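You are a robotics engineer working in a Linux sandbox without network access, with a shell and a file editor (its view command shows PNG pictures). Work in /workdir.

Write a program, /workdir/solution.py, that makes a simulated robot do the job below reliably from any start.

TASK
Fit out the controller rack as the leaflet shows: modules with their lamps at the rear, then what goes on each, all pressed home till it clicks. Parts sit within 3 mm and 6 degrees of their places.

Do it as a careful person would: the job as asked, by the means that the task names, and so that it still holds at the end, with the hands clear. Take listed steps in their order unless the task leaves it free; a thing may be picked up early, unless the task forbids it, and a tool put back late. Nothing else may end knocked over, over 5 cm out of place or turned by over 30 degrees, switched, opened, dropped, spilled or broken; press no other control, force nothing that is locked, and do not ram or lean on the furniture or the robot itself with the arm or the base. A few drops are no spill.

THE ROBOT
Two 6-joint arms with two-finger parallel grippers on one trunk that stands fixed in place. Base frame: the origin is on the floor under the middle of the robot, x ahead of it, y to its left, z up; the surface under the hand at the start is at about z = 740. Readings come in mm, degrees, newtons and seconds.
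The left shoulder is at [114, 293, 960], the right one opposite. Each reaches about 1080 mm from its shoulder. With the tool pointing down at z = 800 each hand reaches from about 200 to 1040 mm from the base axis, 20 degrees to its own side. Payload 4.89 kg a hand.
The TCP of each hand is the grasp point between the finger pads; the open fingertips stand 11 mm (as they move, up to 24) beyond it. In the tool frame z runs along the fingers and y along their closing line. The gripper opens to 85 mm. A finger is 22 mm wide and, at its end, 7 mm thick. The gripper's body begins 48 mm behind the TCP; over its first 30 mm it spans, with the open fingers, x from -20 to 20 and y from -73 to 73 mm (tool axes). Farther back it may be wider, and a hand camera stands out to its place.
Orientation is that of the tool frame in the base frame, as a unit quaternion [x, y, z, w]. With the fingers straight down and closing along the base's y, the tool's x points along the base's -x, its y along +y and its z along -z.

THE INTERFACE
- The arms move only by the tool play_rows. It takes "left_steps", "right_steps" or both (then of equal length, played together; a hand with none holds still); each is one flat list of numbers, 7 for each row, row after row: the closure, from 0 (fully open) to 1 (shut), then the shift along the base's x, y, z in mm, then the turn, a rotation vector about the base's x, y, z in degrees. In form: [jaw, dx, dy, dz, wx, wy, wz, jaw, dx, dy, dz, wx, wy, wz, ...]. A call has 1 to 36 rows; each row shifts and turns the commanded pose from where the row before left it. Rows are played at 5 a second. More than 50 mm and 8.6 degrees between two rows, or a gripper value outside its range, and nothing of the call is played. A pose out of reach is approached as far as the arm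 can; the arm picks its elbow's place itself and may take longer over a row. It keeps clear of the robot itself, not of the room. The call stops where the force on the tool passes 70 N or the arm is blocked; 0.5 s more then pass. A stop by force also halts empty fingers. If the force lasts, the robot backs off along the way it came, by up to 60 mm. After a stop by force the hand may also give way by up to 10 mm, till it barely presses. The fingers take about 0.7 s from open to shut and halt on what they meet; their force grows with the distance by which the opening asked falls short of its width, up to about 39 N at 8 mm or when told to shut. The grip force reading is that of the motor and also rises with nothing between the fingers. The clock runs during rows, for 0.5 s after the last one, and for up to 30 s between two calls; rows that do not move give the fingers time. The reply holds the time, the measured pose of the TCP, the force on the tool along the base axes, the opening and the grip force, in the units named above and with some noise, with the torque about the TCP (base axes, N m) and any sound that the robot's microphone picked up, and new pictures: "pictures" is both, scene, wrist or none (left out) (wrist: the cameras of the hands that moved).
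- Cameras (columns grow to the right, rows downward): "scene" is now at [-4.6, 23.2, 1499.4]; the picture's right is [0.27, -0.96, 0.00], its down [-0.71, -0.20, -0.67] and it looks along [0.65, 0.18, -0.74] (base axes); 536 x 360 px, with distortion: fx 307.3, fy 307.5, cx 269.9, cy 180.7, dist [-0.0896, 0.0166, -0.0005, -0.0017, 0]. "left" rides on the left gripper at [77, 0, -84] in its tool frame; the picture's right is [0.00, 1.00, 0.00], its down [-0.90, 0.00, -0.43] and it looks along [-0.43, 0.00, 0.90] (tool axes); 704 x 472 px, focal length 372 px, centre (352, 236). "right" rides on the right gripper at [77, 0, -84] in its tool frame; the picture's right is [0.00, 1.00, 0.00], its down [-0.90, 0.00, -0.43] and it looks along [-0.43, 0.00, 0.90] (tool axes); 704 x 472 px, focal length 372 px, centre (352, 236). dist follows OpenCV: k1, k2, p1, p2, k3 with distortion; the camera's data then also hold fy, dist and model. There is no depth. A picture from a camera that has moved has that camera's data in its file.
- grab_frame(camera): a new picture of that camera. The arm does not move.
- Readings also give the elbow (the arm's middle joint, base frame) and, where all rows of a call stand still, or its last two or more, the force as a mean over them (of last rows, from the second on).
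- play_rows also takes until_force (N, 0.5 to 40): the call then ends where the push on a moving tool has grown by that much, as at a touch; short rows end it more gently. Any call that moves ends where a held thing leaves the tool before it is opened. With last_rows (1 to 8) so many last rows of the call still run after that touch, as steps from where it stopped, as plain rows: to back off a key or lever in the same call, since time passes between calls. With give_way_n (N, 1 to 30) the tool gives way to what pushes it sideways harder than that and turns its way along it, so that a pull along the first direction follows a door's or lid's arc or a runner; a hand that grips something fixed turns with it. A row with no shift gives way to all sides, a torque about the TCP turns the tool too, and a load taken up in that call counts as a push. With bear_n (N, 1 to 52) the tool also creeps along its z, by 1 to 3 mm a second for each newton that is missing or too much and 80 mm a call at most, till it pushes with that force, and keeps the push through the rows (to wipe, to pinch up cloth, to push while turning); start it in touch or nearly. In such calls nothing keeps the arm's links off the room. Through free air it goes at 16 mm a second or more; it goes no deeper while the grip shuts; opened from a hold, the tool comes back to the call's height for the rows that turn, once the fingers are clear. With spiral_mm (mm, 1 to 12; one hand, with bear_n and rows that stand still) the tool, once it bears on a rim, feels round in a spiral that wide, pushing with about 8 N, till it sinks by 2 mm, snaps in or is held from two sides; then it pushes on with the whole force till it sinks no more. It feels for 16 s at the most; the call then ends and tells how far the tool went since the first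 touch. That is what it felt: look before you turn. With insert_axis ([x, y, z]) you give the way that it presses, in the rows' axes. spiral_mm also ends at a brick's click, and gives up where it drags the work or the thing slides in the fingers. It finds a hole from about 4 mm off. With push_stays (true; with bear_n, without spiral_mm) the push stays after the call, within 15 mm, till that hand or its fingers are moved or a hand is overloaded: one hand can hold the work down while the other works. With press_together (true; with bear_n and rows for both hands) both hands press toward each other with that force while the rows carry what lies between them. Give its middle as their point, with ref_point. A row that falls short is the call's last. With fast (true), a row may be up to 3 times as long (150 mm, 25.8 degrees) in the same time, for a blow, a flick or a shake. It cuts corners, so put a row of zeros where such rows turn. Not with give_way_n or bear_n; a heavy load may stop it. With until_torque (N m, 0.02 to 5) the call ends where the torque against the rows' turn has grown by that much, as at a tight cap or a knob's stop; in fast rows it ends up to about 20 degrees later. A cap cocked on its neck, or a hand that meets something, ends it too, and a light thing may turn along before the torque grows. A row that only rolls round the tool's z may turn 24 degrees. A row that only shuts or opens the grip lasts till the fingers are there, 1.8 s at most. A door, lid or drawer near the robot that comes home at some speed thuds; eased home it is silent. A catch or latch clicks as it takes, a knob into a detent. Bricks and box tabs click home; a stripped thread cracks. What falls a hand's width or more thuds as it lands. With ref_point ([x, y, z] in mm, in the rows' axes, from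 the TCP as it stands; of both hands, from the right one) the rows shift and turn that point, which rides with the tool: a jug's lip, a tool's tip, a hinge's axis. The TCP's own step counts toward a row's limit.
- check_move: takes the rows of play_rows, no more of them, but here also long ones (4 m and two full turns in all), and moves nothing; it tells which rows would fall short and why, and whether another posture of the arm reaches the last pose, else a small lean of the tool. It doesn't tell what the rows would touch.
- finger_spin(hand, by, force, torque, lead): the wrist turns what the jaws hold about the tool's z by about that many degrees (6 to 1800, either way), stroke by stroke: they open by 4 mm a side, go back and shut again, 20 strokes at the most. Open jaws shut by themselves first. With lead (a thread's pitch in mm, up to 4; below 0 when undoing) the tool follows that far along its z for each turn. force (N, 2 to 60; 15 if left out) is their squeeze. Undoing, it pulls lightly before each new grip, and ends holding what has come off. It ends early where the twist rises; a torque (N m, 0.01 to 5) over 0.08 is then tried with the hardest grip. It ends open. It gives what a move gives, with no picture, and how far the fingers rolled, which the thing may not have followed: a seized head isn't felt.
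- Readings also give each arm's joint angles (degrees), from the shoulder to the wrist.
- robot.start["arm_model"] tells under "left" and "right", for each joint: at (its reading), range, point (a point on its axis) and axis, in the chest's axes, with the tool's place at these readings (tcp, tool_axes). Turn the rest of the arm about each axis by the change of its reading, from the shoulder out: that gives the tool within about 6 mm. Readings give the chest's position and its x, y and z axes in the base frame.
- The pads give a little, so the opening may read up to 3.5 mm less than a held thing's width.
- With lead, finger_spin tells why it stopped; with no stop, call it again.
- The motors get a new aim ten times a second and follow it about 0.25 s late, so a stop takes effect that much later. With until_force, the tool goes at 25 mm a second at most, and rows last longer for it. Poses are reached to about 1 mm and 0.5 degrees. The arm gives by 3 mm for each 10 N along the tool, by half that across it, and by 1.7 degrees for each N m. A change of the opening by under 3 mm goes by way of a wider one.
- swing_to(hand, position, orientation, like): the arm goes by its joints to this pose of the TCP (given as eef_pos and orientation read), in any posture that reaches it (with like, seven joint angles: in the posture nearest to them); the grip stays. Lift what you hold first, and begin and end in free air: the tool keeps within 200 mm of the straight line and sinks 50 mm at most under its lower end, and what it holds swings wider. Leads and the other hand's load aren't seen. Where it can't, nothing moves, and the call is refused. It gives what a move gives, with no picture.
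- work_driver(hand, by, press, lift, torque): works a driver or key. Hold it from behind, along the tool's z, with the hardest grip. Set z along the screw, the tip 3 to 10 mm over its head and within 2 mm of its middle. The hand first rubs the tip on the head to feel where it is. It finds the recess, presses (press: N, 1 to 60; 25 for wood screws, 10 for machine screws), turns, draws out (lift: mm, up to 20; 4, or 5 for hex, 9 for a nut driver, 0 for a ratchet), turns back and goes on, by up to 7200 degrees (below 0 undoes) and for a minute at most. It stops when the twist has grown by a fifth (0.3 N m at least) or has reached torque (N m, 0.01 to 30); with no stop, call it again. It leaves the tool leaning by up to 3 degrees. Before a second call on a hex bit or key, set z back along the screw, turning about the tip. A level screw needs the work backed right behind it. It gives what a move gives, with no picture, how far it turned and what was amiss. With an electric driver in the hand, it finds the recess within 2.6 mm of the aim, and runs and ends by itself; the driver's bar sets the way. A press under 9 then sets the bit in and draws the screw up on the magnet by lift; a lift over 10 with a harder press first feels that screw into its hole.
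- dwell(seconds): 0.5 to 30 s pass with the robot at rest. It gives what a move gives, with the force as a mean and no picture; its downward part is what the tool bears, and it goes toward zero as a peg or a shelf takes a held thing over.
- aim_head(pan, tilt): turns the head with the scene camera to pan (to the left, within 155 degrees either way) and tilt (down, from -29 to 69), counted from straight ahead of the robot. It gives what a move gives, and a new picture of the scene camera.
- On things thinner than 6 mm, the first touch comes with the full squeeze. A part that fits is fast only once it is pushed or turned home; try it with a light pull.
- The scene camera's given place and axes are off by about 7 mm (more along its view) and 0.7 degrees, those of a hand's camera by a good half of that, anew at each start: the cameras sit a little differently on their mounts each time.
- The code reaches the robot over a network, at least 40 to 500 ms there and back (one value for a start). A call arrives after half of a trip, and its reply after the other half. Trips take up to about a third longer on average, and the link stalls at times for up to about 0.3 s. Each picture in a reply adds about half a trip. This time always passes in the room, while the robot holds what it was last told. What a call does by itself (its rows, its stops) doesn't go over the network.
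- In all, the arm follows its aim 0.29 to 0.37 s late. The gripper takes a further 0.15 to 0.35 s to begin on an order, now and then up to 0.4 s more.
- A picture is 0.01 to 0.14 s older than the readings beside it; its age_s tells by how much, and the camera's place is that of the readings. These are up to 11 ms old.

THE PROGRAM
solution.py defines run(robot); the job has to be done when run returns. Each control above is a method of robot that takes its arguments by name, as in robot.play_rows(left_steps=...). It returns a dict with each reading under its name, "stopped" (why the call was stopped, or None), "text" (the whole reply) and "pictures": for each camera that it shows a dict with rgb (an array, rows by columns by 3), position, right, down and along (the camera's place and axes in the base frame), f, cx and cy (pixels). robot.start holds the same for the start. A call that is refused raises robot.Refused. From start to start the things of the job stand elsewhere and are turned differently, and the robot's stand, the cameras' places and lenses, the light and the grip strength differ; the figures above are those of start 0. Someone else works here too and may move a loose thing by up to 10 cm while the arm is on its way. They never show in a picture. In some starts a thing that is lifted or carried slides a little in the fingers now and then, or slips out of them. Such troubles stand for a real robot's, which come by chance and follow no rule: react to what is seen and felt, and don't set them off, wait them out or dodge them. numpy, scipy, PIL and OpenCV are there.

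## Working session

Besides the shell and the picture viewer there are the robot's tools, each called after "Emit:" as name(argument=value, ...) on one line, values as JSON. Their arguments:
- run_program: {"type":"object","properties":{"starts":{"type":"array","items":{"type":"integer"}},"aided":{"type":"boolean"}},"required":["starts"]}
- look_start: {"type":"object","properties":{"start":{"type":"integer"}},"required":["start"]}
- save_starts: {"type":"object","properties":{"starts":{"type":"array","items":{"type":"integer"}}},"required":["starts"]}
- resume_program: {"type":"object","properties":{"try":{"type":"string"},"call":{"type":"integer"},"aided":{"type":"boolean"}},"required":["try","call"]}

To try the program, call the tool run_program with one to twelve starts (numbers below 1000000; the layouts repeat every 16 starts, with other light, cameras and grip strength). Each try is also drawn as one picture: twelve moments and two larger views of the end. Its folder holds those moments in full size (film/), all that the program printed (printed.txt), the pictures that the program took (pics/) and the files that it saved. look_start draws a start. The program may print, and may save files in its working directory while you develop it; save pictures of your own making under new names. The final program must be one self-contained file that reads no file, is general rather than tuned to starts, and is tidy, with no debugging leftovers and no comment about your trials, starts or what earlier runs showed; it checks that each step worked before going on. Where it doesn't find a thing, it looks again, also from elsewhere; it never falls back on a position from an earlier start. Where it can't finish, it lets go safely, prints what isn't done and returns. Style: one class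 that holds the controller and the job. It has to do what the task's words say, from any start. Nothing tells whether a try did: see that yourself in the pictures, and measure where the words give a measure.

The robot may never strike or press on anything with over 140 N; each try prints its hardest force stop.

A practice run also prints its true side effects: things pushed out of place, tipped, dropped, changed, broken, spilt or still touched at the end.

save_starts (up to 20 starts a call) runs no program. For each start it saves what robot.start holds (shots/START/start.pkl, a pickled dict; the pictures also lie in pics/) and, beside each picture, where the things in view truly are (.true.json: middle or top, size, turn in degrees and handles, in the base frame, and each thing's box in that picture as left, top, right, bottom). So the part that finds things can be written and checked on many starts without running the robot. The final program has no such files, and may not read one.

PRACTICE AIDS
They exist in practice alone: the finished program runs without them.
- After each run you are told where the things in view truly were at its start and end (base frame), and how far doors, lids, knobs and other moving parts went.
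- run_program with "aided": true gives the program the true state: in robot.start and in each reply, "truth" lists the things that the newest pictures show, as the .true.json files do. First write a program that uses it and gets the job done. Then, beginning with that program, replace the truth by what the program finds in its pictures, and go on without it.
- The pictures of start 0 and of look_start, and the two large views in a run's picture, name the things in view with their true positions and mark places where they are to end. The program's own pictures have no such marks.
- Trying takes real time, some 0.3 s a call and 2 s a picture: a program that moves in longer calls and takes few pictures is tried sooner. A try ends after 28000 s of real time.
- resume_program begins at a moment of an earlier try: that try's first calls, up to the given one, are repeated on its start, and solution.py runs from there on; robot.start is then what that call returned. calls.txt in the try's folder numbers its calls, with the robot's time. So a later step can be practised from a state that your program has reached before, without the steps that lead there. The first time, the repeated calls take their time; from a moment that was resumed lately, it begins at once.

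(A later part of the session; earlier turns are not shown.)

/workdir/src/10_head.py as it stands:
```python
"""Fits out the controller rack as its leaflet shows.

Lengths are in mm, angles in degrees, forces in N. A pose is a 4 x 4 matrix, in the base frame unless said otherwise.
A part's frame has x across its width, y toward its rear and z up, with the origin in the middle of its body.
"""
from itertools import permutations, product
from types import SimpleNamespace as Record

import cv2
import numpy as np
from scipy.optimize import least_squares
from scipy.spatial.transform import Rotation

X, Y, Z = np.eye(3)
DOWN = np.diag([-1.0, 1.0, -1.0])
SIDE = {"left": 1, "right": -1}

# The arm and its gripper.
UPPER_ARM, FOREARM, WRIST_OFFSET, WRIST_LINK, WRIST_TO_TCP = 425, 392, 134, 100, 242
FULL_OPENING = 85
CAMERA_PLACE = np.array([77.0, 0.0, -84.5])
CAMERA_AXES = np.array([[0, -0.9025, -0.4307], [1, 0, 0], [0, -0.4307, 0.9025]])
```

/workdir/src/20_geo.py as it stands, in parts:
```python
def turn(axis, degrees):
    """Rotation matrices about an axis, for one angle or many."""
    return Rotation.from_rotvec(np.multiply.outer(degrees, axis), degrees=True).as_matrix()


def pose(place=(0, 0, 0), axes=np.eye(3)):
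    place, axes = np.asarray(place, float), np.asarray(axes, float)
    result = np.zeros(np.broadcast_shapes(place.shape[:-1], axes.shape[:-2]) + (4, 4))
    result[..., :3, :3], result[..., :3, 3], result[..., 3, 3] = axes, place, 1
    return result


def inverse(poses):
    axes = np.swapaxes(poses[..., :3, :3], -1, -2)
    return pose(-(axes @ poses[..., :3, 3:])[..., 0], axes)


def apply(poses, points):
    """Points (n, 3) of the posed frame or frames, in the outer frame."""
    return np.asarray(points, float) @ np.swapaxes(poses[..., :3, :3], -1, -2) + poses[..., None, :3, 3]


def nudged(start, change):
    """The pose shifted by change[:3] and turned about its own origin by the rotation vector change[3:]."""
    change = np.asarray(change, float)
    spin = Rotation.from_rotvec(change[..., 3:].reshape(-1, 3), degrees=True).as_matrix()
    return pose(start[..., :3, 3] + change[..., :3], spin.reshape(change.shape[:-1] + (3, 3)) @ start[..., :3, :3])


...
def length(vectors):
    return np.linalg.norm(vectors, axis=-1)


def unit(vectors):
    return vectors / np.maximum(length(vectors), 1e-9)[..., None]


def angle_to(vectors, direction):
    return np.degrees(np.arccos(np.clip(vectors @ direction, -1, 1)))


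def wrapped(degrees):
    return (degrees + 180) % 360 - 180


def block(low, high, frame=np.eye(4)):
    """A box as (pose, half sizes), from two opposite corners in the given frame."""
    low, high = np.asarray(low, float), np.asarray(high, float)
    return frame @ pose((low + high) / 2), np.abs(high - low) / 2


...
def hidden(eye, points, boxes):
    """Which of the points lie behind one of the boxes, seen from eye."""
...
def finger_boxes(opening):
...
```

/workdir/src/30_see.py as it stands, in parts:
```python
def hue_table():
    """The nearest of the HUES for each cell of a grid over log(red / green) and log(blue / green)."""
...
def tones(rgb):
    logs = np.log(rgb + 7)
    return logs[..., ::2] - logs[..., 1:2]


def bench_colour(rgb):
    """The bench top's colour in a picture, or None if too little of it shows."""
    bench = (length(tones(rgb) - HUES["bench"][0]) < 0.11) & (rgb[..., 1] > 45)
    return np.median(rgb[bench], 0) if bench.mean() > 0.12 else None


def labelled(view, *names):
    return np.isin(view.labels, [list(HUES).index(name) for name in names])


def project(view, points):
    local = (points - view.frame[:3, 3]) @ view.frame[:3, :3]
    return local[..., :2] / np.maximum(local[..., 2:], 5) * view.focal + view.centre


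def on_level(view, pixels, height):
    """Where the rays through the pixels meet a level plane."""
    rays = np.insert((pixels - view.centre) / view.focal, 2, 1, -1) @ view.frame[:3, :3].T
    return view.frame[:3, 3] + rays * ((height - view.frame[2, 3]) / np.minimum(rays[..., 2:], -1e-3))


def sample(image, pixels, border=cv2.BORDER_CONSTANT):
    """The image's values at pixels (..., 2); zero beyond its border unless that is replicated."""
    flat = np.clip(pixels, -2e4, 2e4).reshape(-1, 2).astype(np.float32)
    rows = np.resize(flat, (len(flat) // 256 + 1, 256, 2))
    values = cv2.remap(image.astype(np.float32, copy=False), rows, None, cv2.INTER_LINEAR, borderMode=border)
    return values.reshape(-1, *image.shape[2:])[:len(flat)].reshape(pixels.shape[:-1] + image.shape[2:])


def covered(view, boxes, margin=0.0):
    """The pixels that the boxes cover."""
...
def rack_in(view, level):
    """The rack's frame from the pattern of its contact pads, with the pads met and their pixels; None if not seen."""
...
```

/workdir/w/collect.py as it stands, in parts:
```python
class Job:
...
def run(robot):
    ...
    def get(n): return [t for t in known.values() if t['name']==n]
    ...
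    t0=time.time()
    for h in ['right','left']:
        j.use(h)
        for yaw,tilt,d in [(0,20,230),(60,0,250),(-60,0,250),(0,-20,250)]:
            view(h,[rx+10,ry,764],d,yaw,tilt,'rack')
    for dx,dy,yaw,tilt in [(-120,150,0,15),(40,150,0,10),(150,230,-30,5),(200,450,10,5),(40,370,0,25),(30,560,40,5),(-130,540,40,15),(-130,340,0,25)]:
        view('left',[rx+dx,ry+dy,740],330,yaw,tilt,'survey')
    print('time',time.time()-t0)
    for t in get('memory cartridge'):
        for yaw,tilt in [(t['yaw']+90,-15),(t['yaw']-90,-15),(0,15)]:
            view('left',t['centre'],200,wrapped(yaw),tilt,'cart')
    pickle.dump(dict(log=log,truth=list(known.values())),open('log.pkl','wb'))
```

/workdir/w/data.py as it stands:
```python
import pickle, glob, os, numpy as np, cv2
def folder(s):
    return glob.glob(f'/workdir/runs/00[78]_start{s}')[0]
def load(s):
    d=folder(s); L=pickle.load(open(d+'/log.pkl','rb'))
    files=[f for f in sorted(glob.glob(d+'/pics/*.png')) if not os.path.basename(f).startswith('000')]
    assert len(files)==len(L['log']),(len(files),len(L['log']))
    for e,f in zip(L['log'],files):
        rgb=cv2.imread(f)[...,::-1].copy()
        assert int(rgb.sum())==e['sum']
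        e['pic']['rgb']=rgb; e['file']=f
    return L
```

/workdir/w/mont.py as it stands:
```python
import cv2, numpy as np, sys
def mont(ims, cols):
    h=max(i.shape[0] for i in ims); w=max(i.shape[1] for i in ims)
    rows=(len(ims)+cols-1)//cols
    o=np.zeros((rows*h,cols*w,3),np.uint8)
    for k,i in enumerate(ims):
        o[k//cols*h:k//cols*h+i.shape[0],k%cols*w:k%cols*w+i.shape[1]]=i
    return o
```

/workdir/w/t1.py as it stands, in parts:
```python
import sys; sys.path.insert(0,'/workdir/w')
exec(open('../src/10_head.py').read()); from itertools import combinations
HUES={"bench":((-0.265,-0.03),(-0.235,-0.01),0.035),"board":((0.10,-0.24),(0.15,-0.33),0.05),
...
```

View /workdir/w/a.png

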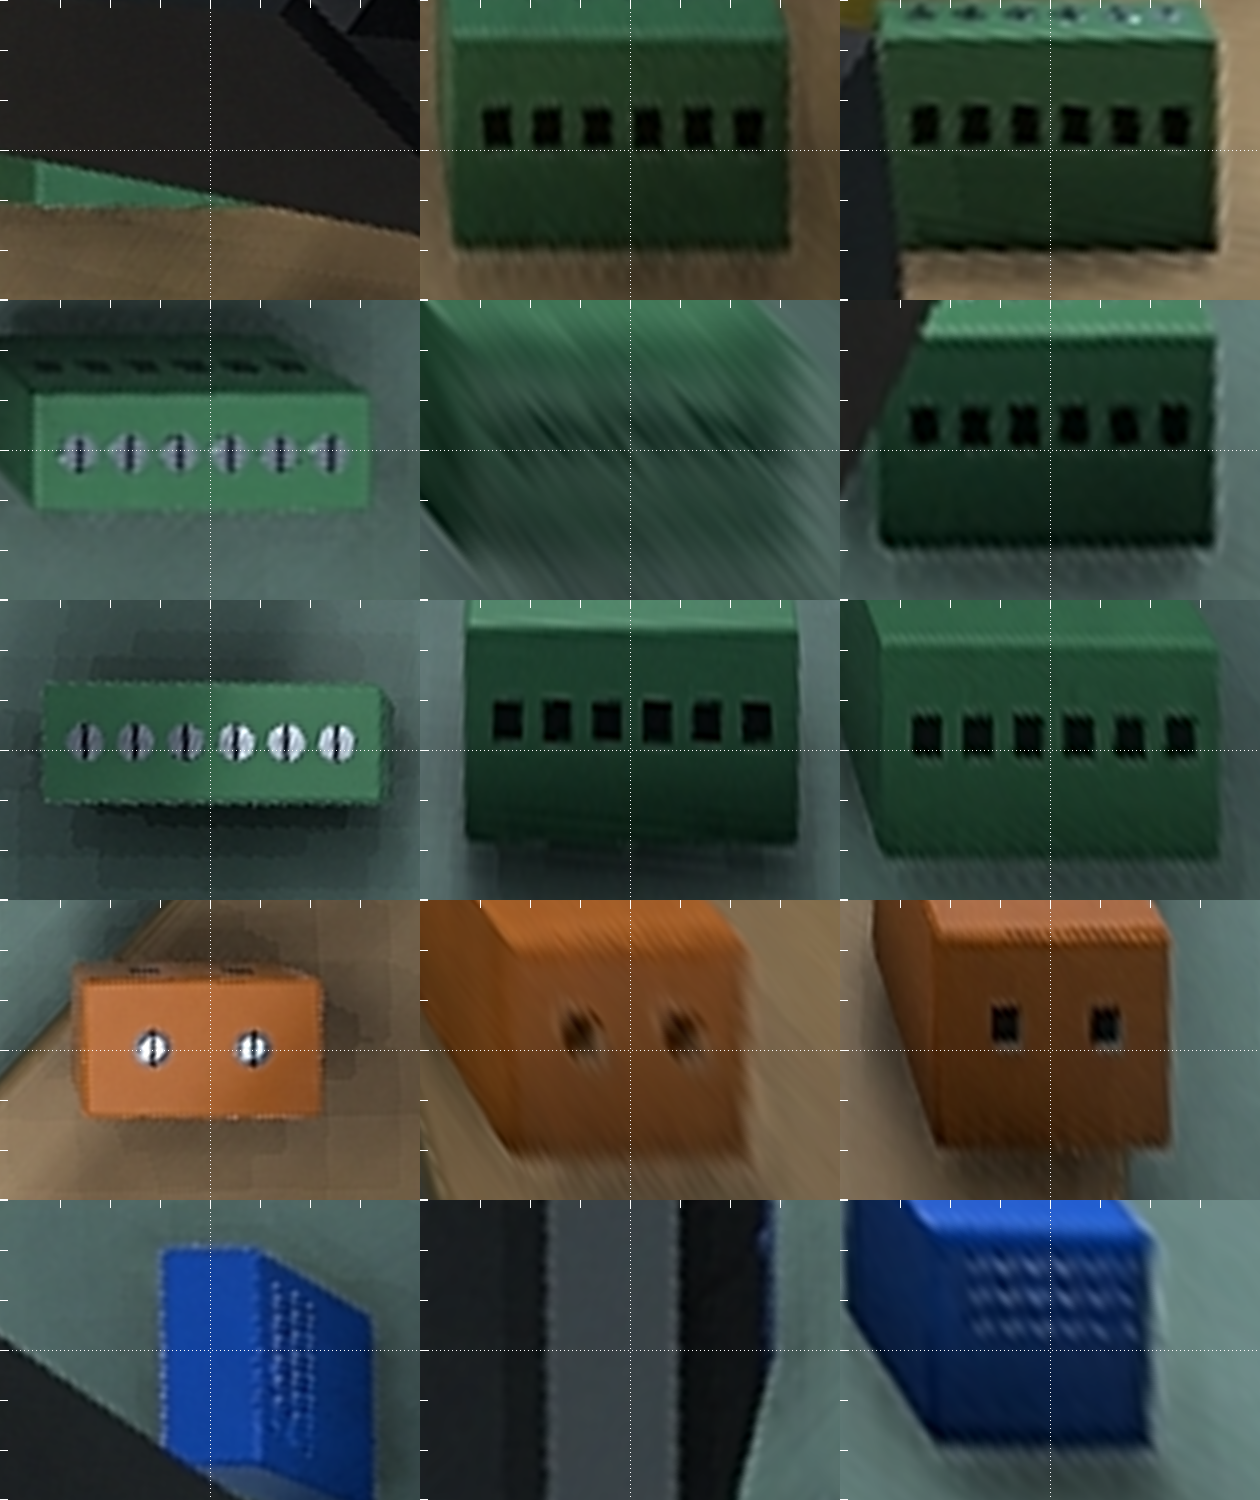

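```bash
cd /workdir; python - <<'EOF'
s=open('src/10_head.py').read()
s+='''
# Colours, each a stretch of (log(red / green), log(blue / green)) with its spread, once the bench top is BENCH_RGB.
BENCH_RGB = np.float32([92, 120, 118])
HUES = {"bench": ((-0.265, -0.03), (-0.235, -0.01), 0.035), "board": ((0.1, -0.24), (0.15, -0.33), 0.05),
        "grey": ((-0.11, 0.11), (0.03, -0.05), 0.06), "blue": ((-0.35, 0.44), (-1.6, 1.05), 0.12),
        "yellow": ((0.04, -0.65), (0.1, -1.3), 0.1), "orange": ((0.45, -0.55), (0.6, -1.0), 0.1),
        "red": ((0.42, 0.0), (0.95, -0.05), 0.12), "green": ((-0.45, -0.21), (-0.8, -0.38), 0.07),
        "lamp": ((-0.33, -0.48), (-0.55, -0.85), 0.08)}

# The rack's frame lies on the bench under its middle, x along the row of slots, y toward the rear.
SLOTS = (-87.0, -32.2, 11.6, 40.4, 69.2, 98.0)
SLOT_FLOOR, SLOT_DEPTH, SOCKET_DEPTH, SOCKET_Y = 24, 8, 6, -4
PADS, PAD_AREA = np.array([[x, 13, SLOT_FLOOR] for x in SLOTS]), 12 * 22

# The leaflet's list, slot by slot: name, colour and size of the module, then of what goes on it.
LEAFLET = [(("power module", "grey", (44, 56, 62)), ("power connector", "orange", (14, 24, 22))),
           (("processor module", "grey", (52, 56, 62)), ("memory cartridge", "blue", (22, 10, 22))),
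           (("input module", "yellow", (22, 56, 62)), ("terminal block", "green", (12, 34, 22))),
           (("output module", "red", (22, 56, 62)), ("terminal block", "green", (12, 34, 22))),
           (("analogue module", "blue", (22, 56, 62)), ("terminal block", "green", (12, 34, 22))),
           (("counter module", "grey", (22, 56, 62)), ("terminal block", "green", (12, 34, 22)))]
FITTING_ORDER = (2, 3, 4, 5, 1, 0)

CORNERS = np.array(list(product((-1.0, 1.0), repeat=3)))
EDGES = np.array([pair for pair in combinations(range(8), 2) if pair[0] ^ pair[1] in (1, 2, 4)])
QUARTER_TURNS = np.round(Rotation.create_group("O").as_matrix())
'''
s=s.replace('from itertools import permutations, product','from itertools import combinations, permutations, product')
open('src/10_head.py','w').write(s)
EOF
cat > src/32_fit.py <<'EOF'


def make_part(name, hue, size, seat, socket=None):
    """A part with its boxes, its seat in the rack's frame and the marks that tell which way round it is.

    A mark is a cue, a face's normal, points on that face where the cue is strong, and points where it is weak.
    """
    half = np.array(size) / 2
    boxes = [(np.eye(4), half)]
    if socket is not None:
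        rim = np.array([socket[0] / 2 + 2.8, socket[1] / 2 + 2.8, SOCKET_DEPTH / 2])
        boxes.append((pose([0, SOCKET_Y, half[2] + rim[2]]), rim))
        lamps = np.array([[x, 22.5, half[2]] for x in (-5, 0, 5)])
        marks = [("lamp", Z, lamps, lamps * (1, -1, 1))]
    elif name == "memory cartridge":
        ribs = np.array([[x, half[1], z] for x in (-6, -3, 0, 3, 6) for z in (3, 5, 7)])
        marks = [("grain", side * Y, ribs * (1, side, 1), ribs * (1, side, -1)) for side in (-1, 1)]
    else:
        holes = np.array([[half[0], y, 2.2] for y in ((-5, 5) if size[1] < 30 else np.arange(-12.5, 13, 5))])
        marks = [("dark", side * X, holes * (side, 1, 1), holes * (side, 1, -1)) for side in (-1, 1)]
    alike = QUARTER_TURNS[length(np.abs(QUARTER_TURNS) @ half - half) < 8 * (socket is not None) + 0.1]
    return Record(name=name, hue=hue, half=half, boxes=boxes, marks=marks, alike=pose(axes=alike), seat=pose(seat),
                  is_module=socket is not None, frame=None, seated=False, oriented=False)


def parts_of_leaflet():
    """All parts in the order of fitting."""
    modules = [make_part(*module, (x, 0, SLOT_FLOOR + module[2][2] / 2), top[2])
               for x, (module, top) in zip(SLOTS, LEAFLET)]
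    tops = [make_part(*top, (x, SOCKET_Y, SLOT_FLOOR + module[2][2] + top[2][2] / 2))
            for x, (module, top) in zip(SLOTS, LEAFLET)]
    return modules + [tops[slot] for slot in FITTING_ORDER]


def placed(boxes, frame):
    return [(frame @ own, half) for own, half in boxes]


def sunk(frames, half, level):
    """How far the lowest corner of a box at these frames lies under the level."""
    return level - frames[..., 2, 3] + np.abs(frames[..., 2, :3]) @ half


def running_sums(weights):
    """Running sums along the rows of a weight picture and of its magnitude, for outline_sums."""
    sums = np.cumsum(np.dstack([weights, np.abs(weights)]), 1, dtype=np.float32)
    sums[[0, -1]] = 0
    return sums


def outline_sums(view, sums, frames, half, count=18):
    """The sums of the weights and of their magnitudes within the outline of a box at each frame, as (n, 2)."""
    corners = project(view, apply(frames, CORNERS * half)).astype(np.float32)
    top, height = corners[..., 1].min(1)[:, None], np.ptp(corners[..., 1], axis=1)[:, None]
    rows = top + height * np.linspace(0.5 / count, 1 - 0.5 / count, count, dtype=np.float32)
    start = corners[:, EDGES[:, 0], None]
    way = corners[:, EDGES[:, 1], None] - start
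    share = (rows[:, None] - start[..., 1]) / (way[..., 1] + 1e-4)
    crosses, columns = np.abs(share - 0.5) <= 0.5001, start[..., 0] + share * way[..., 0] - 0.5
    left, right = (sample(sums, np.stack([ends, rows], -1), cv2.BORDER_REPLICATE)
                   for ends in (np.where(crosses, columns, 1e6).min(1), np.where(crosses, columns, -1e6).max(1)))
    return (right - left).mean(1) * height


def climb(score, frames, spread, rounds, tries=20, floor=None):
    """Improves each of the frames by random nudges that shrink from round to round; the best come first."""
    random, values = np.random.default_rng(0), score(frames)
    for scale in np.geomspace(1, 0.12, rounds):
        changes = random.normal(size=(len(frames), tries, 6)) * spread * scale
        trials = nudged(frames[:, None], changes * (random.random(changes.shape) < 0.6))
        if floor is not None:
            trials[..., 2, 3] += np.maximum(sunk(trials, *floor), 0)
        trials = np.concatenate([frames[:, None], trials], 1)
        scores = np.column_stack([values, score(trials[:, 1:].reshape(-1, 4, 4)).reshape(-1, tries)])
        frames, values = trials[np.arange(len(trials)), scores.argmax(1)], scores.max(1)
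    return frames[np.argsort(-values)]


def mark_evidence(part, frames, views, screens):
    """How clearly the part's marks show where each of the frames has them: about 1 if so, 0 or less if not."""
    total, weight = np.zeros(len(frames)), np.zeros(len(frames))
    for view, (cue, normal, strong, weak) in product(views, part.marks):
        points = apply(frames, np.concatenate([strong, weak]))
        sight = view.frame[:3, 3] - points.mean(1)
        facing = (unit(sight) * (frames[:, :3, :3] @ normal)).sum(1)
        pixels = project(view, points)
        clear = (sample(~view.blind, pixels) > 0.99) & ~hidden(
            view.frame[:3, 3], points.reshape(-1, 3), screens).reshape(len(frames), -1)
        clear = clear[:, :len(strong)] & clear[:, len(strong):]
        values = sample(view.cues[cue], pixels)
        worth = np.clip(facing - 0.2, 0, 0.5) * (view.focal / length(sight)) ** 2
        total += worth * ((values[:, :len(strong)] - values[:, len(strong):]) * clear).mean(1)
        weight += worth * clear.mean(1)
    return total / (weight + 0.1)


def edge_points(boxes):
    """Points along the edges of boxes, with each edge's direction and the normals of its two faces."""
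    points, ways, normals = [], [], []
    for (own, half), (one, two) in product(boxes, CORNERS[EDGES]):
        count = int(np.clip(length((two - one) * half) / 3, 1, 12))
        shares = (np.arange(count) + 0.8) / (count + 0.6)
        points.append(apply(own, (one + np.outer(shares, two - one)) * (half - 0.15)))
        ways += [own[:3, :3] @ (two - one) / 2] * count
        normals += [np.diag(one)[one == two] @ own[:3, :3].T] * count
    return np.concatenate(points), np.array(ways), np.array(normals)


def edge_matches(view, edges, frame, screens, reach):
    """Pairs the edge points in sight with the strongest steps of colour across them, within about reach mm."""
    points, ways, normals = edges
    posed, eye = apply(frame, points), view.frame[:3, 3]
    sight = unit(eye - posed)
    facing = np.einsum("nfi,ni->nf", normals @ frame[:3, :3].T, sight)
    pixels = project(view, posed)
    along = project(view, posed + ways @ frame[:3, :3].T) - pixels
    across, scale = unit(along)[:, ::-1] * (1, -1), view.focal / length(eye - frame[:3, 3])
    steps = np.arange(-1.6, 1.61, 0.1) * max(reach * scale, 1.5)
    lines = pixels[:, None] + steps[:, None] * across[:, None]
    seen = (facing.max(1) > 0.15) & (length(along) > 0.3 * scale) & (sample(~view.blind, lines).min(1) > 0.99)
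    seen &= ~hidden(eye, posed + sight, screens)
    lines, across = lines[seen], across[seen]
    rise = length(sample(view.keen, lines + 0.7 * across[:, None]) - sample(view.keen, lines - 0.7 * across[:, None]))
    peaks = (rise[:, 1:-1] >= rise[:, :-2]) & (rise[:, 1:-1] >= rise[:, 2:])
    merit = peaks * np.sqrt(rise[:, 1:-1]) * np.exp(-2 * (steps[1:-1] / steps[-1]) ** 2)
    index, best = np.arange(len(rise)), merit.argmax(1) + 1
    before, peak, after = (rise[index, best + shift] for shift in (-1, 0, 1))
    offset = steps[best] + (steps[1] - steps[0]) * np.clip((after - before) / (4 * peak - 2 * (before + after) + 1e-6), -1, 1)
    return Record(view=view, points=points[seen], across=across, scale=scale, outline=facing[seen].min(1) < 0,
                  targets=pixels[seen] + offset[:, None] * across, weights=np.clip(peak / 14, 0, 1) * peaks.any(1))


def snapped(boxes, frame, views, screens, freedom=(4, 4, 4, 8, 8, 8), reaches=(3, 2, 1.2, 1.2)):
    """Fits the boxes' edges to the pictures, nudging the frame about as far as freedom allows along each axis.

    Also gives the share of the outline that lies on a step of colour.
    """
    edges, change = edge_points(boxes), np.zeros(6)

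    def offsets(trial):
        fitted = nudged(frame, trial * freedom)
        return [((project(match.view, apply(fitted, match.points)) - match.targets) * match.across).sum(1)
                for match in matches]

    for reach in reaches:
        at = nudged(frame, change * freedom)
        matches = [edge_matches(view, edges, at, screens + placed(boxes, at), reach) for view in views]
        weights = np.concatenate([match.weights for match in matches])
        pixel = np.concatenate([np.full(len(match.weights), max(0.5, 0.3 * match.scale)) for match in matches])
        change = least_squares(lambda trial: np.concatenate([np.concatenate(offsets(trial)) * weights / pixel, trial]),
                               change, loss="cauchy", f_scale=reach / 1.2, max_nfev=12).x
    met = (np.abs(np.concatenate(offsets(change))) < 2 * pixel) & (weights > 0.3)
    outline = np.concatenate([match.outline for match in matches])
    return nudged(frame, change * freedom), met[outline].sum() / (outline.sum() + 3)
EOF
cat > src/50_find.py <<'EOF'

    # ------------------------------------------------------------------ pictures

    def view_of(self, camera, picture, opening=FULL_OPENING):
        """A picture with its colours sorted and its camera's place; a hand's own fingers are marked as blind."""
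        rgb, focal = picture["rgb"], picture["f"]
        centre = np.array([picture["cx"], picture["cy"]]) - 0.5
        if np.any(picture.get("dist", 0)):
            lens = np.array([[focal, 0, centre[0]], [0, focal, centre[1]], [0, 0, 1]])
            rgb = cv2.undistort(rgb, lens, np.array(picture["dist"], float))
        soft = cv2.GaussianBlur(rgb.astype(np.float32), (0, 0), 0.7)
        bench = bench_colour(soft)
        if bench is not None:
            self.gains[camera] = BENCH_RGB / bench
        soft *= self.gains[camera]
        cells, shade = np.clip(tones(soft) * 100 + 200, 0, 399).astype(int), np.log(soft.sum(2) + 20)
        axes = Rotation.from_matrix(np.transpose([picture["right"], picture["down"], picture["along"]])).as_matrix()
        view = Record(camera=camera, rgb=soft, labels=self.hues[cells[..., 0], cells[..., 1]], opening=opening,
                      given=pose(picture["position"], axes), given_focal=focal, centre=centre,
                      keen=np.dstack([soft.mean(2), 1.5 * (soft[..., ::2] - soft[..., 1:2])]))
        grain = np.abs(shade - cv2.GaussianBlur(shade, (0, 0), 1.5))
        lamp = labelled(view, "lamp") + 0.5 * labelled(view, "green")
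        view.cues = {"dark": -2 * shade, "grain": 60 * cv2.GaussianBlur(grain, (0, 0), 1),
                     "lamp": 2 * cv2.GaussianBlur(lamp.astype(np.float32), (0, 0), 1.5)}
        return self.mounted(view)

    def mounted(self, view):
        """Puts a view's camera where it is known to sit on its mount."""
        mount = self.mounts[view.camera]
        view.frame, view.focal = view.given @ nudged(np.eye(4), mount[:6]), view.given_focal + mount[6]
        view.tool = view.given @ inverse(pose(CAMERA_PLACE, CAMERA_AXES))
        fingers = placed(finger_boxes(view.opening), view.tool) if view.camera in SIDE else []
        view.blind = covered(view, fingers, 1.5)
        return view

    def calibrate(self, hand, sightings):
        """Finds the rack and the camera's place on the hand together, from views of the contact pads."""
        start = sightings[-1][1].rack

        def misfits(guess):
            rack = nudged(start, [*guess[:3], 0, 0, guess[3]])
            errors = [guess[4:] / (15, 15, 40, 2, 2, 2, 5)]
            for view, seen in sightings:
                camera = Record(frame=view.given @ nudged(np.eye(4), guess[4:10]), centre=view.centre,
                                focal=view.given_focal + guess[10])
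                errors.append((project(camera, apply(rack, seen.pads)) - seen.pixels).ravel())
            return np.concatenate(errors)

        fit = least_squares(misfits, np.zeros(11), loss="soft_l1", f_scale=0.4)
        self.mounts[hand], self.racks[hand] = fit.x[4:], nudged(start, [*fit.x[:3], 0, 0, fit.x[3]])
        self.rack, self.level = self.racks[hand], self.racks[hand][2, 3]
        return np.median(np.abs(fit.fun[7:])) < 0.6

    # ------------------------------------------------------------------ the bench and what stands on it

    def bench_grid(self, step, low=(-330, -520), high=(520, 900)):
        """Points on the bench top's level round the rack, as (ahead, left, 3)."""
        ahead, left = np.meshgrid(*(np.arange(a, b, step) for a, b in zip(low, high)), indexing="ij")
        return apply(self.rack, np.stack([-left, ahead, 0 * left], -1).reshape(-1, 3)).reshape(*left.shape, 3)

    def fit_fixture(self, views, box, starts, inside, outside):
        """The frame on the bench at which a box covers most of one colour and least of others."""
        sums = [running_sums((1.0 * labelled(view, *inside) - labelled(view, *outside)) * ~view.blind) for view in views]

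        def score(frames):
            return sum(outline_sums(view, table, frames @ box[0], box[1], 60)[:, 0] for view, table in zip(views, sums))

        return climb(score, starts[np.argsort(-score(starts))[:6]], (25, 25, 0, 0, 0, 5), 14)[0]

    def map_bench(self, views):
        """Measures how far the bench top goes, and where the board and the leaflet stand."""
        grid = self.bench_grid(5)
        tops = sum(sample(labelled(view, "bench", "board") & ~view.blind, project(view, grid)) * view.focal ** 4
                   for view in views)
        sights = sum(sample(~view.blind, project(view, grid)) * view.focal ** 4 for view in views)
        top = cv2.morphologyEx((tops > 0.4 * sights).astype(np.uint8), cv2.MORPH_OPEN, np.ones((5, 5)))
        inner = apply(inverse(self.rack), grid[top > 0])
        self.bench = np.percentile(inner[:, :2], 0.02, 0), np.percentile(inner[:, :2], 99.98, 0)
        spots, yaws = self.bench_grid(50)[..., None, :], turn(Z, np.arange(0, 180, 15))
        starts = pose(spots, yaws @ self.rack[:3, :3]).reshape(-1, 4, 4)
        self.board = self.fit_fixture(views, BOARD, starts, ["board"], ["bench"])
        spots, yaws = self.bench_grid(30, (80, -100), (330, 400))[..., None, :], turn(Z, [-15, 0, 15])
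        starts = pose(spots, yaws @ self.rack[:3, :3]).reshape(-1, 4, 4)
        self.leaflet = self.fit_fixture(views, LEAFLET_SHEET, starts, ["grey"], ["bench", "board"])

    def on_bench(self, points, margin=0.0):
        inner = (points - self.rack[:3, 3]) @ self.rack[:3, :2]
        return ((inner > self.bench[0] + margin) & (inner < self.bench[1] - margin)).all(-1)

    def part_boxes(self, but=None):
        return [box for part in self.parts if part is not but and part.frame is not None
                for box in placed(part.boxes, part.frame)]

    def screens(self, but=None):
        """What may hide a part from the camera."""
        return self.part_boxes(but) + placed(RACK[:2], self.rack) + placed(LEAFLET_STAND, self.leaflet)

    # ------------------------------------------------------------------ finding parts

    def weights(self, part, view):
        """+1 where a picture has the part's colour and nothing else accounts for it, -1 on bare bench or board."""
        hues = (part.hue, "lamp") if part.hue in ("grey", "green") else (part.hue,)
        others = [box for other in self.parts if other is not part and other.frame is not None
                  and (other.hue == part.hue or part.hue == "green" and other.is_module and not other.seated)
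                  for box in placed(other.boxes, other.frame)]
        others += placed(LEAFLET_STAND, self.leaflet)
        others += placed({"grey": RACK, "yellow": RACK[-1:]}.get(part.hue, []), self.rack)
        own = labelled(view, *hues) & ~covered(view, others, 1.5)
        if part.hue == "grey":
            own &= ~covered(view, [box for other in self.parts if other is not part and other.frame is not None
                                   for box in placed(other.boxes, other.frame)], 1.5)
            rows, columns = np.nonzero(own)
            own[rows, columns] = self.on_bench(on_level(view, np.column_stack([columns, rows]), self.level), 8)
        foreign = 0 if part.is_module else 0.4 * (~labelled(view, *hues) & ~covered(view, self.screens(part)))
        return (own - np.maximum(labelled(view, "bench", "board"), foreign)).astype(np.float32) * ~view.blind

    def fill(self, part, frame, views):
        """How well the part's outline at this frame is filled with its colour: from -1 to 1, and near 0 if unseen."""
        sums = sum(outline_sums(view, running_sums(self.weights(part, view)), frame[None], part.half)[0] for view in views)
        return sums[0] / (sums[1] + 60)

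    def in_sight(self, point, views, reach=480):
        return [view for view in views if length(view.frame[:3, 3] - point) < reach
                and sample(np.ones_like(view.labels), project(view, point)) > 0.5]

    def likely_places(self, part, views):
        """The places where the views agree best on the part's colour."""
        grid = self.bench_grid(7)[..., None, :] + np.outer(np.arange(6, 120, 11), Z)
        votes, voices = np.zeros((2,) + grid.shape[:3], np.float32)
        for view in views:
            if not hasattr(view, "cells"):
                view.cells = project(view, grid).astype(np.float32)
            vote = sample(self.weights(part, view), view.cells)
            votes += vote
            voices += np.abs(vote)
        size = 0.075 * np.cbrt(part.half.prod())
        agreement = ndimage.gaussian_filter(np.maximum(votes / (voices + 1), -0.2), (size, size, size / 2), mode="nearest")
        agreement *= self.on_bench(grid) * np.linspace(1, 0.8, grid.shape[2])
        places = []
        while agreement.max() > 0.2 and len(places) < 5:
            places.append(grid[np.unravel_index(agreement.argmax(), agreement.shape)])
            agreement[length((grid - places[-1]) * (1, 1, 0.5)) < length(part.half) + 8] = 0
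        return places

    def fit_part(self, part, views, place, known=None):
        """The part's frame near a place, the quality of the fit, and whether it is clear which way round the part is."""
        views = sorted(self.in_sight(place, views), key=lambda view: length(view.frame[:3, 3] - place))[:6]
        if not views:
            return Record(frame=None, quality=0)
        sums, screens = [running_sums(self.weights(part, view)) for view in views], self.screens(part)
        floor, size = (part.half, self.level - 0.5), length(part.half)

        def score(frames):
            return sum(outline_sums(view, table, frames, part.half)[:, 0] for view, table in zip(views, sums))

        starts = known[None] if known is not None else None
        if known is None:
            resting = turn(Z, np.arange(0, 180, 15))[:, None] @ [np.eye(3), turn(X, 90), turn(Y, 90)]
            axes = np.concatenate([resting.reshape(-1, 3, 3), Rotation.random(40, random_state=0).as_matrix()])
            starts = pose(place + np.concatenate([[0 * Z], 0.2 * size * CORNERS])[:, None], axes).reshape(-1, 4, 4)
            starts[:, 2, 3] += np.maximum(sunk(starts, *floor), 0)
            starts = starts[np.argsort(-score(starts))[:40]]
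            starts = climb(score, starts, [0.2 * size] * 3 + [14] * 3, 5, 12, floor)[:8]
        frame = climb(score, starts, [0.1 * size] * 3 + [8] * 3, 9, 24, floor)[0]
        frame = snapped(part.boxes[:1], frame, views, screens)[0]
        variants = frame @ part.alike
        evidence = mark_evidence(part, variants, views, screens)
        fits = [snapped(part.boxes, variants[index], views, screens) for index in np.argsort(-evidence)[:3]
                if evidence[index] > evidence.max() - 0.2 and (part.is_module or index == evidence.argmax())]
        frame, support = max(fits, key=lambda fit: fit[1])
        evidence = mark_evidence(part, frame[None], views, screens)[0]
        return Record(frame=frame, quality=min(self.fill(part, frame, views), support), evidence=evidence,
                      oriented=evidence > 0.3, fill=self.fill(part, frame, views), support=support)

    def detect(self, views):
        """Looks in the views for the parts whose places aren't known, the big ones first."""
        for part in sorted(self.parts, key=lambda part: -part.half.prod()):
            if part.frame is None and part is not self.held:
                best = Record(quality=0)
                for place in self.likely_places(part, views):
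                    best = max(best, self.fit_part(part, views, place), key=lambda fit: fit.quality)
                    if best.quality > 0.85:
                        break
                if best.quality > 0.55:
                    part.frame, part.oriented, part.fit = best.frame, best.oriented, best
EOF
cat >> src/20_geo.py <<'EOF'


# The fixtures, as boxes in their own frames. The rack: its plate, its body, the rim of its slots and its earth block.
RACK = [block((-135, -65, 0), (135, 65, 4)), block((-115, -40, 0), (115, 40, SLOT_FLOOR)),
        block((-112.5, -31.5, 0), (112.5, 31.5, SLOT_FLOOR + SLOT_DEPTH)), block((-118, -59, 0), (-90, -45, 18))]
BOARD = block((-175, -90, 0), (175, 90, 8))
LEAFLET_SHEET = block((-210, 0, 0), (210, 3, 306), pose(axes=turn(X, -30)))
LEAFLET_STAND = [LEAFLET_SHEET, block((-210, 0, 0), (210, 195, 4))]
EOF
sed -i 's/^from scipy.optimize/from scipy import ndimage\nfrom scipy.optimize/' src/10_head.py
cat > w/off.py <<'EOF'
import sys,time; sys.path.insert(0,'/workdir/w')
S='/workdir/src/'
code=''.join(open(S+f).read() for f in ['10_head.py','20_geo.py','30_see.py','32_fit.py'])+'''
class Job:
    def __init__(self):
        self.hues=hue_table(); self.gains=dict.fromkeys(['left','right','scene'],np.float32(1)); self.mounts={c:np.zeros(7) for c in self.gains}
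        self.racks={}; self.level=740; self.parts=parts_of_leaflet(); self.held=None
'''+open(S+'50_find.py').read()
open('/tmp/offcode.py','w').write(code); exec(compile(code,'/tmp/offcode.py','exec'))
from data import *
from mont import mont
def setup(s):
    L=load(s); j=Job()
    V=[j.view_of(e['h'],e['pic']) for e in L['log']]
    for h in ('right','left'):
        sg=[(v,rack_in(v,740)) for v,e in zip(V,L['log']) if e['h']==h and e['tag'] in('first','rack')]
        j.calibrate(h,[x for x in sg if x[1]])
    for v,e in zip(V,L['log']): j.mounted(v); v.tag=e['tag']
    st=pickle.load(open(f'/workdir/shots/{s}/start.pkl','rb'))
    return L,j,V,st
def yaw(F): return np.degrees(np.arctan2(F[1,0],F[0,0]))
def draw(v,boxes,col=(255,255,255),im=None):
    im=np.clip(v.rgb,0,255).astype(np.uint8) if im is None else im
    for F,h in boxes:
        uv=np.clip(project(v,apply(F,CORNERS*h)),-3000,3000)
        for a,b in EDGES: cv2.line(im,tuple((uv[a]*16).astype(int)),tuple((uv[b]*16).astype(int)),col,1,cv2.LINE_AA,4)
    return im
def compare(p,T):
    c=p.frame[:3,3]+(3*p.frame[:3,2] if p.is_module else 0)
    t=min([t for t in T if t['name']==p.name],key=lambda t:length(c-t['centre']))
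    dy=wrapped(yaw(p.frame)-t['yaw']); dy=dy if p.is_module else wrapped(2*dy)/2
    return c-t['centre'],dy,angle_to(p.frame[:3,2],Z),t['tilt']
EOF
cat > w/t4.py <<'EOF'
from off import *
for s in range(16):
    L,j,V,st=setup(s); T={t['name']:t for t in L['truth']}
    out=[]
    for vs in ([j.view_of('scene',st['pictures']['scene']),V[0]],[v for v in V if v.tag in('survey','first')]):
        t=time.time(); j.map_bench(vs)
        lf=T['controller leaflet']; 
        out.append('bench %s %s board %s %.1f leaf %s %.1f t%.1f'%(j.bench[0].round(),j.bench[1].round(),(j.board[:2,3]-T['module board']['centre'][:2]).round(1),wrapped(2*yaw(j.board)+180)/2,(apply(j.leaflet,[[0,96,0]])[0,:2]-lf['centre'][:2]).round(1),wrapped(yaw(j.leaflet)-lf['yaw']),time.time()-t))
    print(s,' || '.join(out))
EOF
cd w; python t4.py
```

```text
0 bench [-710. -280.] [445. 495.] board [-1.9  1. ] 0.6 leaf [ 0.1 -1. ] -0.3 t0.4 || bench [-715. -255.] [445. 510.] board [ 0.1 -1.4] -0.1 leaf [1.8 5.4] -0.7 t1.5
1 bench [-721. -271.] [475. 515.] board [0.9 1.5] 0.3 leaf [ 3.4 -0.3] -0.5 t0.4 || bench [-715. -260.] [475. 515.] board [0.3 0.7] 0.0 leaf [1.  3.3] 0.4 t1.6
2 bench [-710. -320.] [460. 505.] board [0.3 0.3] 0.5 leaf [-3.8  0.3] 2.8 t0.3 || bench [-715. -260.] [435. 500.] board [ 0.8 -0.5] -0.2 leaf [3.8 2.1] 1.2 t1.5
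3 bench [-735. -260.] [475. 515.] board [1.4 1.4] -0.5 leaf [-3.2 -0.7] 2.2 t0.4 || bench [-715. -255.] [475. 515.] board [-0.3  0.3] 0.1 leaf [ 2.5 10.7] 0.9 t2.3
4 bench [-720. -310.] [475. 515.] board [0.3 0. ] 0.0 leaf [-0.6 -0.8] 1.4 t0.5 || bench [-715. -260.] [475. 505.] board [ 0.1 -2. ] 0.4 leaf [1.9 5.8] 0.6 t2.3
5 bench [-720. -275.] [480. 515.] board [-1.2  0.4] 0.3 leaf [0.5 0.9] -0.3 t0.5 || bench [-715. -255.] [475. 505.] board [-0.8  0.4] 0.1 leaf [0.4 4.4] -0.2 t2.4
6 bench [-725. -270.] [485. 515.] board [0.3 0.3] 0.2 leaf [ 9.1 -2.1] 0.7 t0.5 || bench [-715. -260.] [440. 505.] board [-0.2  2.3] 0.2 leaf [ 0.  10.9] -1.0 t2.2
7 bench [-710. -280.] [491. 515.] board [-0.7 -0.4] -0.1 leaf [ 4.5 -2.1] -1.2 t0.5 || bench [-715. -260.] [445. 500.] board [-0.4  0.3] 0.1 leaf [-3.8 -0.1] -2.8 t2.2
8 bench [-730. -265.] [475. 515.] board [-0.4 -0.4] 0.1 leaf [ 4.8 -2.2] -1.6 t0.5 || bench [-715. -260.] [475. 505.] board [-0.5 -1.8] 0.2 leaf [-4.5  6.8] -2.0 t2.0
9 bench [-720. -275.] [480. 515.] board [1.3 1.4] 0.1 leaf [-1.3  0.7] 0.6 t0.5 || bench [-720. -260.] [470. 505.] board [0.9 1.4] 0.4 leaf [0.9 2.1] -0.7 t2.2
10 bench [-710. -260.] [485. 515.] board [ 2.7 -0.3] -0.7 leaf [-4.5 -1.5] 2.5 t0.5 || bench [-715. -255.] [445. 510.] board [-0.2 -0.7] -0.1 leaf [-0.2 -2.5] -0.6 t2.1
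11 bench [-710. -275.] [470. 515.] board [0.3 0.6] 0.3 leaf [2.1 4. ] -0.5 t0.4 || bench [-715. -255.] [475. 510.] board [-0.4  1.1] 0.1 leaf [-0.3 14.6] 0.1 t2.0
12 bench [-710. -275.] [475. 515.] board [-0.2  0.2] 0.4 leaf [ 1.5 -1.3] -1.4 t0.4 || bench [-715. -260.] [440. 510.] board [0.6 0. ] -0.0 leaf [1.9 1.1] -0.5 t1.9
13 bench [-680. -280.] [485. 515.] board [1.5 0.3] -0.3 leaf [ 1.6 -0.9] -0.3 t0.4 || bench [-715. -260.] [475. 515.] board [0.3 0.3] 0.4 leaf [0.5 3.6] -0.8 t1.8
14 bench [-695. -295.] [475. 485.] board [-0.8  0.4] 0.3 leaf [-3.4 -1.2] -0.0 t0.4 || bench [-715. -260.] [475. 494.] board [-0.4  0.9] -0.1 leaf [ 0.4 -0.1] -1.8 t2.3
15 bench [-710. -305.] [480. 515.] board [-0.2  0.3] 0.6 leaf [-1.2 -2.6] -1.4 t0.4 || bench [-715. -260.] [470. 505.] board [-0.5  2.2] 0.1 leaf [-1.   1.1] -0.5 t1.8
```

```bash
cd /workdir/w; cat > t5.py <<'EOF'
from off import *
for s in map(int,sys.argv[1:]):
    L,j,V,st=setup(s)
    vs=[v for v in V if v.tag in('survey','first')]
    j.map_bench(vs+[j.view_of('scene',st['pictures']['scene'])])
    t=time.time(); j.detect(vs); out=[]; qs=[]
    for p in j.parts:
        if p.frame is None: out.append(p.name+' MISSING'); continue
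        d,dy,tl,tt=compare(p,L['truth']); f=p.fit; qs.append((f.fill,f.support,length(d)))
        if length(d)>2 or (abs(dy)>3 and tt<40) or abs(tl-tt)>3 or not p.oriented or f.quality<0.75:
            out.append('%s d%s yaw%.1f tilt %.0f/%d fill %.2f sup %.2f ev %.2f'%(p.name,d.round(1),dy,tl,tt,f.fill,f.support,f.evidence))
    print(s,'t %.1f'%(time.time()-t),np.median(qs,0).round(2),*['\n    '+o for o in out],flush=True)
EOF
export OMP_NUM_THREADS=1 OPENBLAS_NUM_THREADS=1; (python t5.py 0 1 2 3 > o1.txt 2>&1 & python t5.py 4 5 6 7 > o2.txt 2>&1; wait); cat o1.txt o2.txt
```

```text
0 t 20.8 [0.89 0.95 0.44] 
    processor module d[-0.1 -0.   0.2] yaw0.0 tilt 0/0 fill 0.67 sup 0.84 ev 1.72 
    terminal block d[-0.2 -0.   0.2] yaw-0.4 tilt 1/0 fill 0.69 sup 0.98 ev 1.56 
    memory cartridge d[-0.   0.2 -0.1] yaw45.0 tilt 89/0 fill 0.96 sup 0.98 ev 0.89
1 t 35.1 [0.83 0.78 1.74] 
    power module d[-0.5  1.7 -0.5] yaw-0.1 tilt 2/0 fill 0.94 sup 0.74 ev 1.67 
    processor module d[-0.2  1.5 -0.4] yaw0.2 tilt 1/0 fill 0.74 sup 0.78 ev 1.65 
    input module d[-0.   1.8  1.1] yaw-0.5 tilt 0/0 fill 0.81 sup 0.64 ev 1.67 
    output module d[-1.3  0.3  0.5] yaw-0.3 tilt 2/0 fill 0.94 sup 0.67 ev 1.61 
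    counter module d[-1.6  0.5  1.6] yaw0.8 tilt 1/0 fill 0.94 sup 0.77 ev 1.67 
    terminal block d[-1.9  0.3  1.2] yaw-0.4 tilt 1/0 fill 0.76 sup 0.79 ev 0.30 
    terminal block d[-0.8  1.   0.1] yaw-1.5 tilt 2/0 fill 0.62 sup 0.89 ev 1.11 
    terminal block d[-0.3  1.3 -1.9] yaw-0.2 tilt 178/0 fill 0.61 sup 0.94 ev 0.00 
    memory cartridge d[-1.   0.4  0.9] yaw-2.5 tilt 179/0 fill 0.86 sup 0.72 ev 1.12 
    power connector d[-2.1  0.8  1.3] yaw0.2 tilt 2/0 fill 0.71 sup 0.78 ev 0.60
2 t 28.4 [0.76 0.91 0.84] 
    processor module d[ 0.1 -0.6 -0.8] yaw0.3 tilt 1/0 fill 0.70 sup 0.87 ev 1.81 
    output module d[ 0.5 -0.5 -0.5] yaw176.3 tilt 89/90 fill 1.00 sup 0.96 ev 0.00 
    terminal block d[ 0.  -0.5  0.5] yaw0.1 tilt 1/0 fill 0.73 sup 0.97 ev 0.20 
    terminal block d[-0.  -0.6 -0. ] yaw0.4 tilt 0/0 fill 0.70 sup 0.97 ev 0.18 
    terminal block d[-0.1 -0.7 -0.2] yaw-0.2 tilt 1/0 fill 0.68 sup 0.96 ev 0.58 
    terminal block d[ 0.1 -0.4 -0.2] yaw-0.1 tilt 1/0 fill 0.67 sup 0.91 ev 0.46 
    memory cartridge d[-0.4 -1.  -1. ] yaw0.4 tilt 179/0 fill 0.90 sup 0.94 ev 0.00 
    power connector d[ 0.3  1.  -1.8] yaw2.0 tilt 94/0 fill 0.76 sup 0.82 ev 0.05
3 t 24.1 [0.83 0.88 0.88] 
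    processor module d[ 0.2  0.3 -0.7] yaw-0.1 tilt 0/0 fill 0.66 sup 0.87 ev 1.71 
    terminal block d[-0.7  0.7 -0.2] yaw-0.3 tilt 1/0 fill 0.72 sup 0.97 ev 0.70 
    terminal block d[-0.5  0.6 -0.1] yaw0.9 tilt 1/0 fill 0.64 sup 0.94 ev 0.42 
    power connector d[-0.1  0.5 -0.6] yaw-0.3 tilt 94/0 fill 0.76 sup 0.81 ev 0.03
4 t 31.6 [0.79 0.72 1.3 ] 
    power module d[-1.5 -0.4  0.6] yaw-0.2 tilt 2/0 fill 0.89 sup 0.70 ev 1.68 
    processor module d[-0.7  0.6 -0.4] yaw0.2 tilt 2/0 fill 0.75 sup 0.59 ev 1.75 
    input module d[-0.4  1.4  2.2] yaw0.7 tilt 0/0 fill 0.59 sup 0.61 ev 1.55 
    output module d[-0.6 -0.2  0.9] yaw-0.6 tilt 1/0 fill 0.94 sup 0.70 ev 1.75 
    analogue module d[ 0.9 -1.   0.3] yaw0.7 tilt 1/0 fill 0.94 sup 0.74 ev 1.58 
    counter module d[-0.3  0.2  0.4] yaw-0.7 tilt 2/0 fill 0.95 sup 0.64 ev 1.62 
    terminal block d[-0.9  0.4  0.7] yaw0.3 tilt 2/0 fill 0.71 sup 0.79 ev 0.59 
    terminal block d[-1.6 -1.4  0.8] yaw-1.5 tilt 3/0 fill 0.69 sup 0.67 ev 0.38 
    terminal block d[-0.4 -0.4  0.1] yaw0.4 tilt 1/0 fill 0.59 sup 0.84 ev 0.19 
    memory cartridge d[-2.  -0.5  1.5] yaw1.3 tilt 179/0 fill 0.96 sup 0.86 ev 0.60
5 t 34.5 [0.89 0.83 1.6 ] 
    power module d[-0.3  1.1 -0.3] yaw-0.2 tilt 1/0 fill 0.96 sup 0.69 ev 1.77 
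    processor module d[-0.2  0.8 -1.7] yaw0.1 tilt 1/0 fill 0.73 sup 0.63 ev 1.69 
    output module d[0.9 1.3 0.2] yaw-0.1 tilt 3/0 fill 0.98 sup 0.80 ev 0.90 
    analogue module d[ 0.1  1.  -1.9] yaw-0.9 tilt 0/0 fill 0.97 sup 0.85 ev 1.54 
    counter module d[0.2 0.9 0.6] yaw0.3 tilt 1/0 fill 0.96 sup 0.70 ev 1.77 
    terminal block d[0.7 0.9 0.1] yaw0.5 tilt 1/0 fill 0.73 sup 0.83 ev 0.31 
    terminal block d[ 0.3  0.1 -1.9] yaw0.2 tilt 1/0 fill 0.72 sup 0.83 ev 1.00 
    terminal block d[-0.3  0.1 -0.6] yaw0.4 tilt 0/0 fill 0.64 sup 0.86 ev 0.19 
    memory cartridge d[ 0.5 -0.  -1.4] yaw-23.7 tilt 92/0 fill 0.96 sup 0.78 ev 0.82 
    power connector d[-1.3 -0.3  1.6] yaw-0.1 tilt 2/0 fill 0.73 sup 0.97 ev 0.87
6 t 32.3 [0.77 0.94 1.03] 
    input module d[-1.1  0.3 -0.2] yaw-0.3 tilt 1/0 fill 0.72 sup 0.91 ev 1.80 
    terminal block d[-0.6  0.8 -0.6] yaw-0.1 tilt 0/0 fill 0.68 sup 0.97 ev 0.49 
    terminal block d[-0.5  0.5 -0.6] yaw-0.5 tilt 1/0 fill 0.67 sup 0.96 ev 1.30 
    memory cartridge d[-1.1  0.1 -0.6] yaw87.7 tilt 90/0 fill 0.96 sup 0.96 ev 1.74 
    power connector d[-0.4 -0.1 -1.2] yaw0.4 tilt 93/0 fill 0.76 sup 0.82 ev 0.02
7 t 33.2 [0.91 0.9  1.03] 
    processor module d[ 0.2  0.3 -0.6] yaw0.4 tilt 1/0 fill 0.77 sup 0.68 ev 1.67 
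    input module d[-4.9  1.1  0. ] yaw41.5 tilt 89/90 fill 0.97 sup 0.73 ev 0.00 
    analogue module d[0.3 0.5 0.1] yaw-0.6 tilt 1/0 fill 0.97 sup 0.68 ev 1.61 
    terminal block d[-0.2 -0.1 -1. ] yaw1.0 tilt 1/0 fill 0.76 sup 0.92 ev 0.12 
    terminal block d[0.1 0.4 0.2] yaw-0.2 tilt 0/0 fill 0.73 sup 0.86 ev 0.99 
    terminal block d[ 0.3  1.  -0.4] yaw-0.0 tilt 1/0 fill 0.62 sup 0.96 ev 0.91 
    power connector MISSING
```

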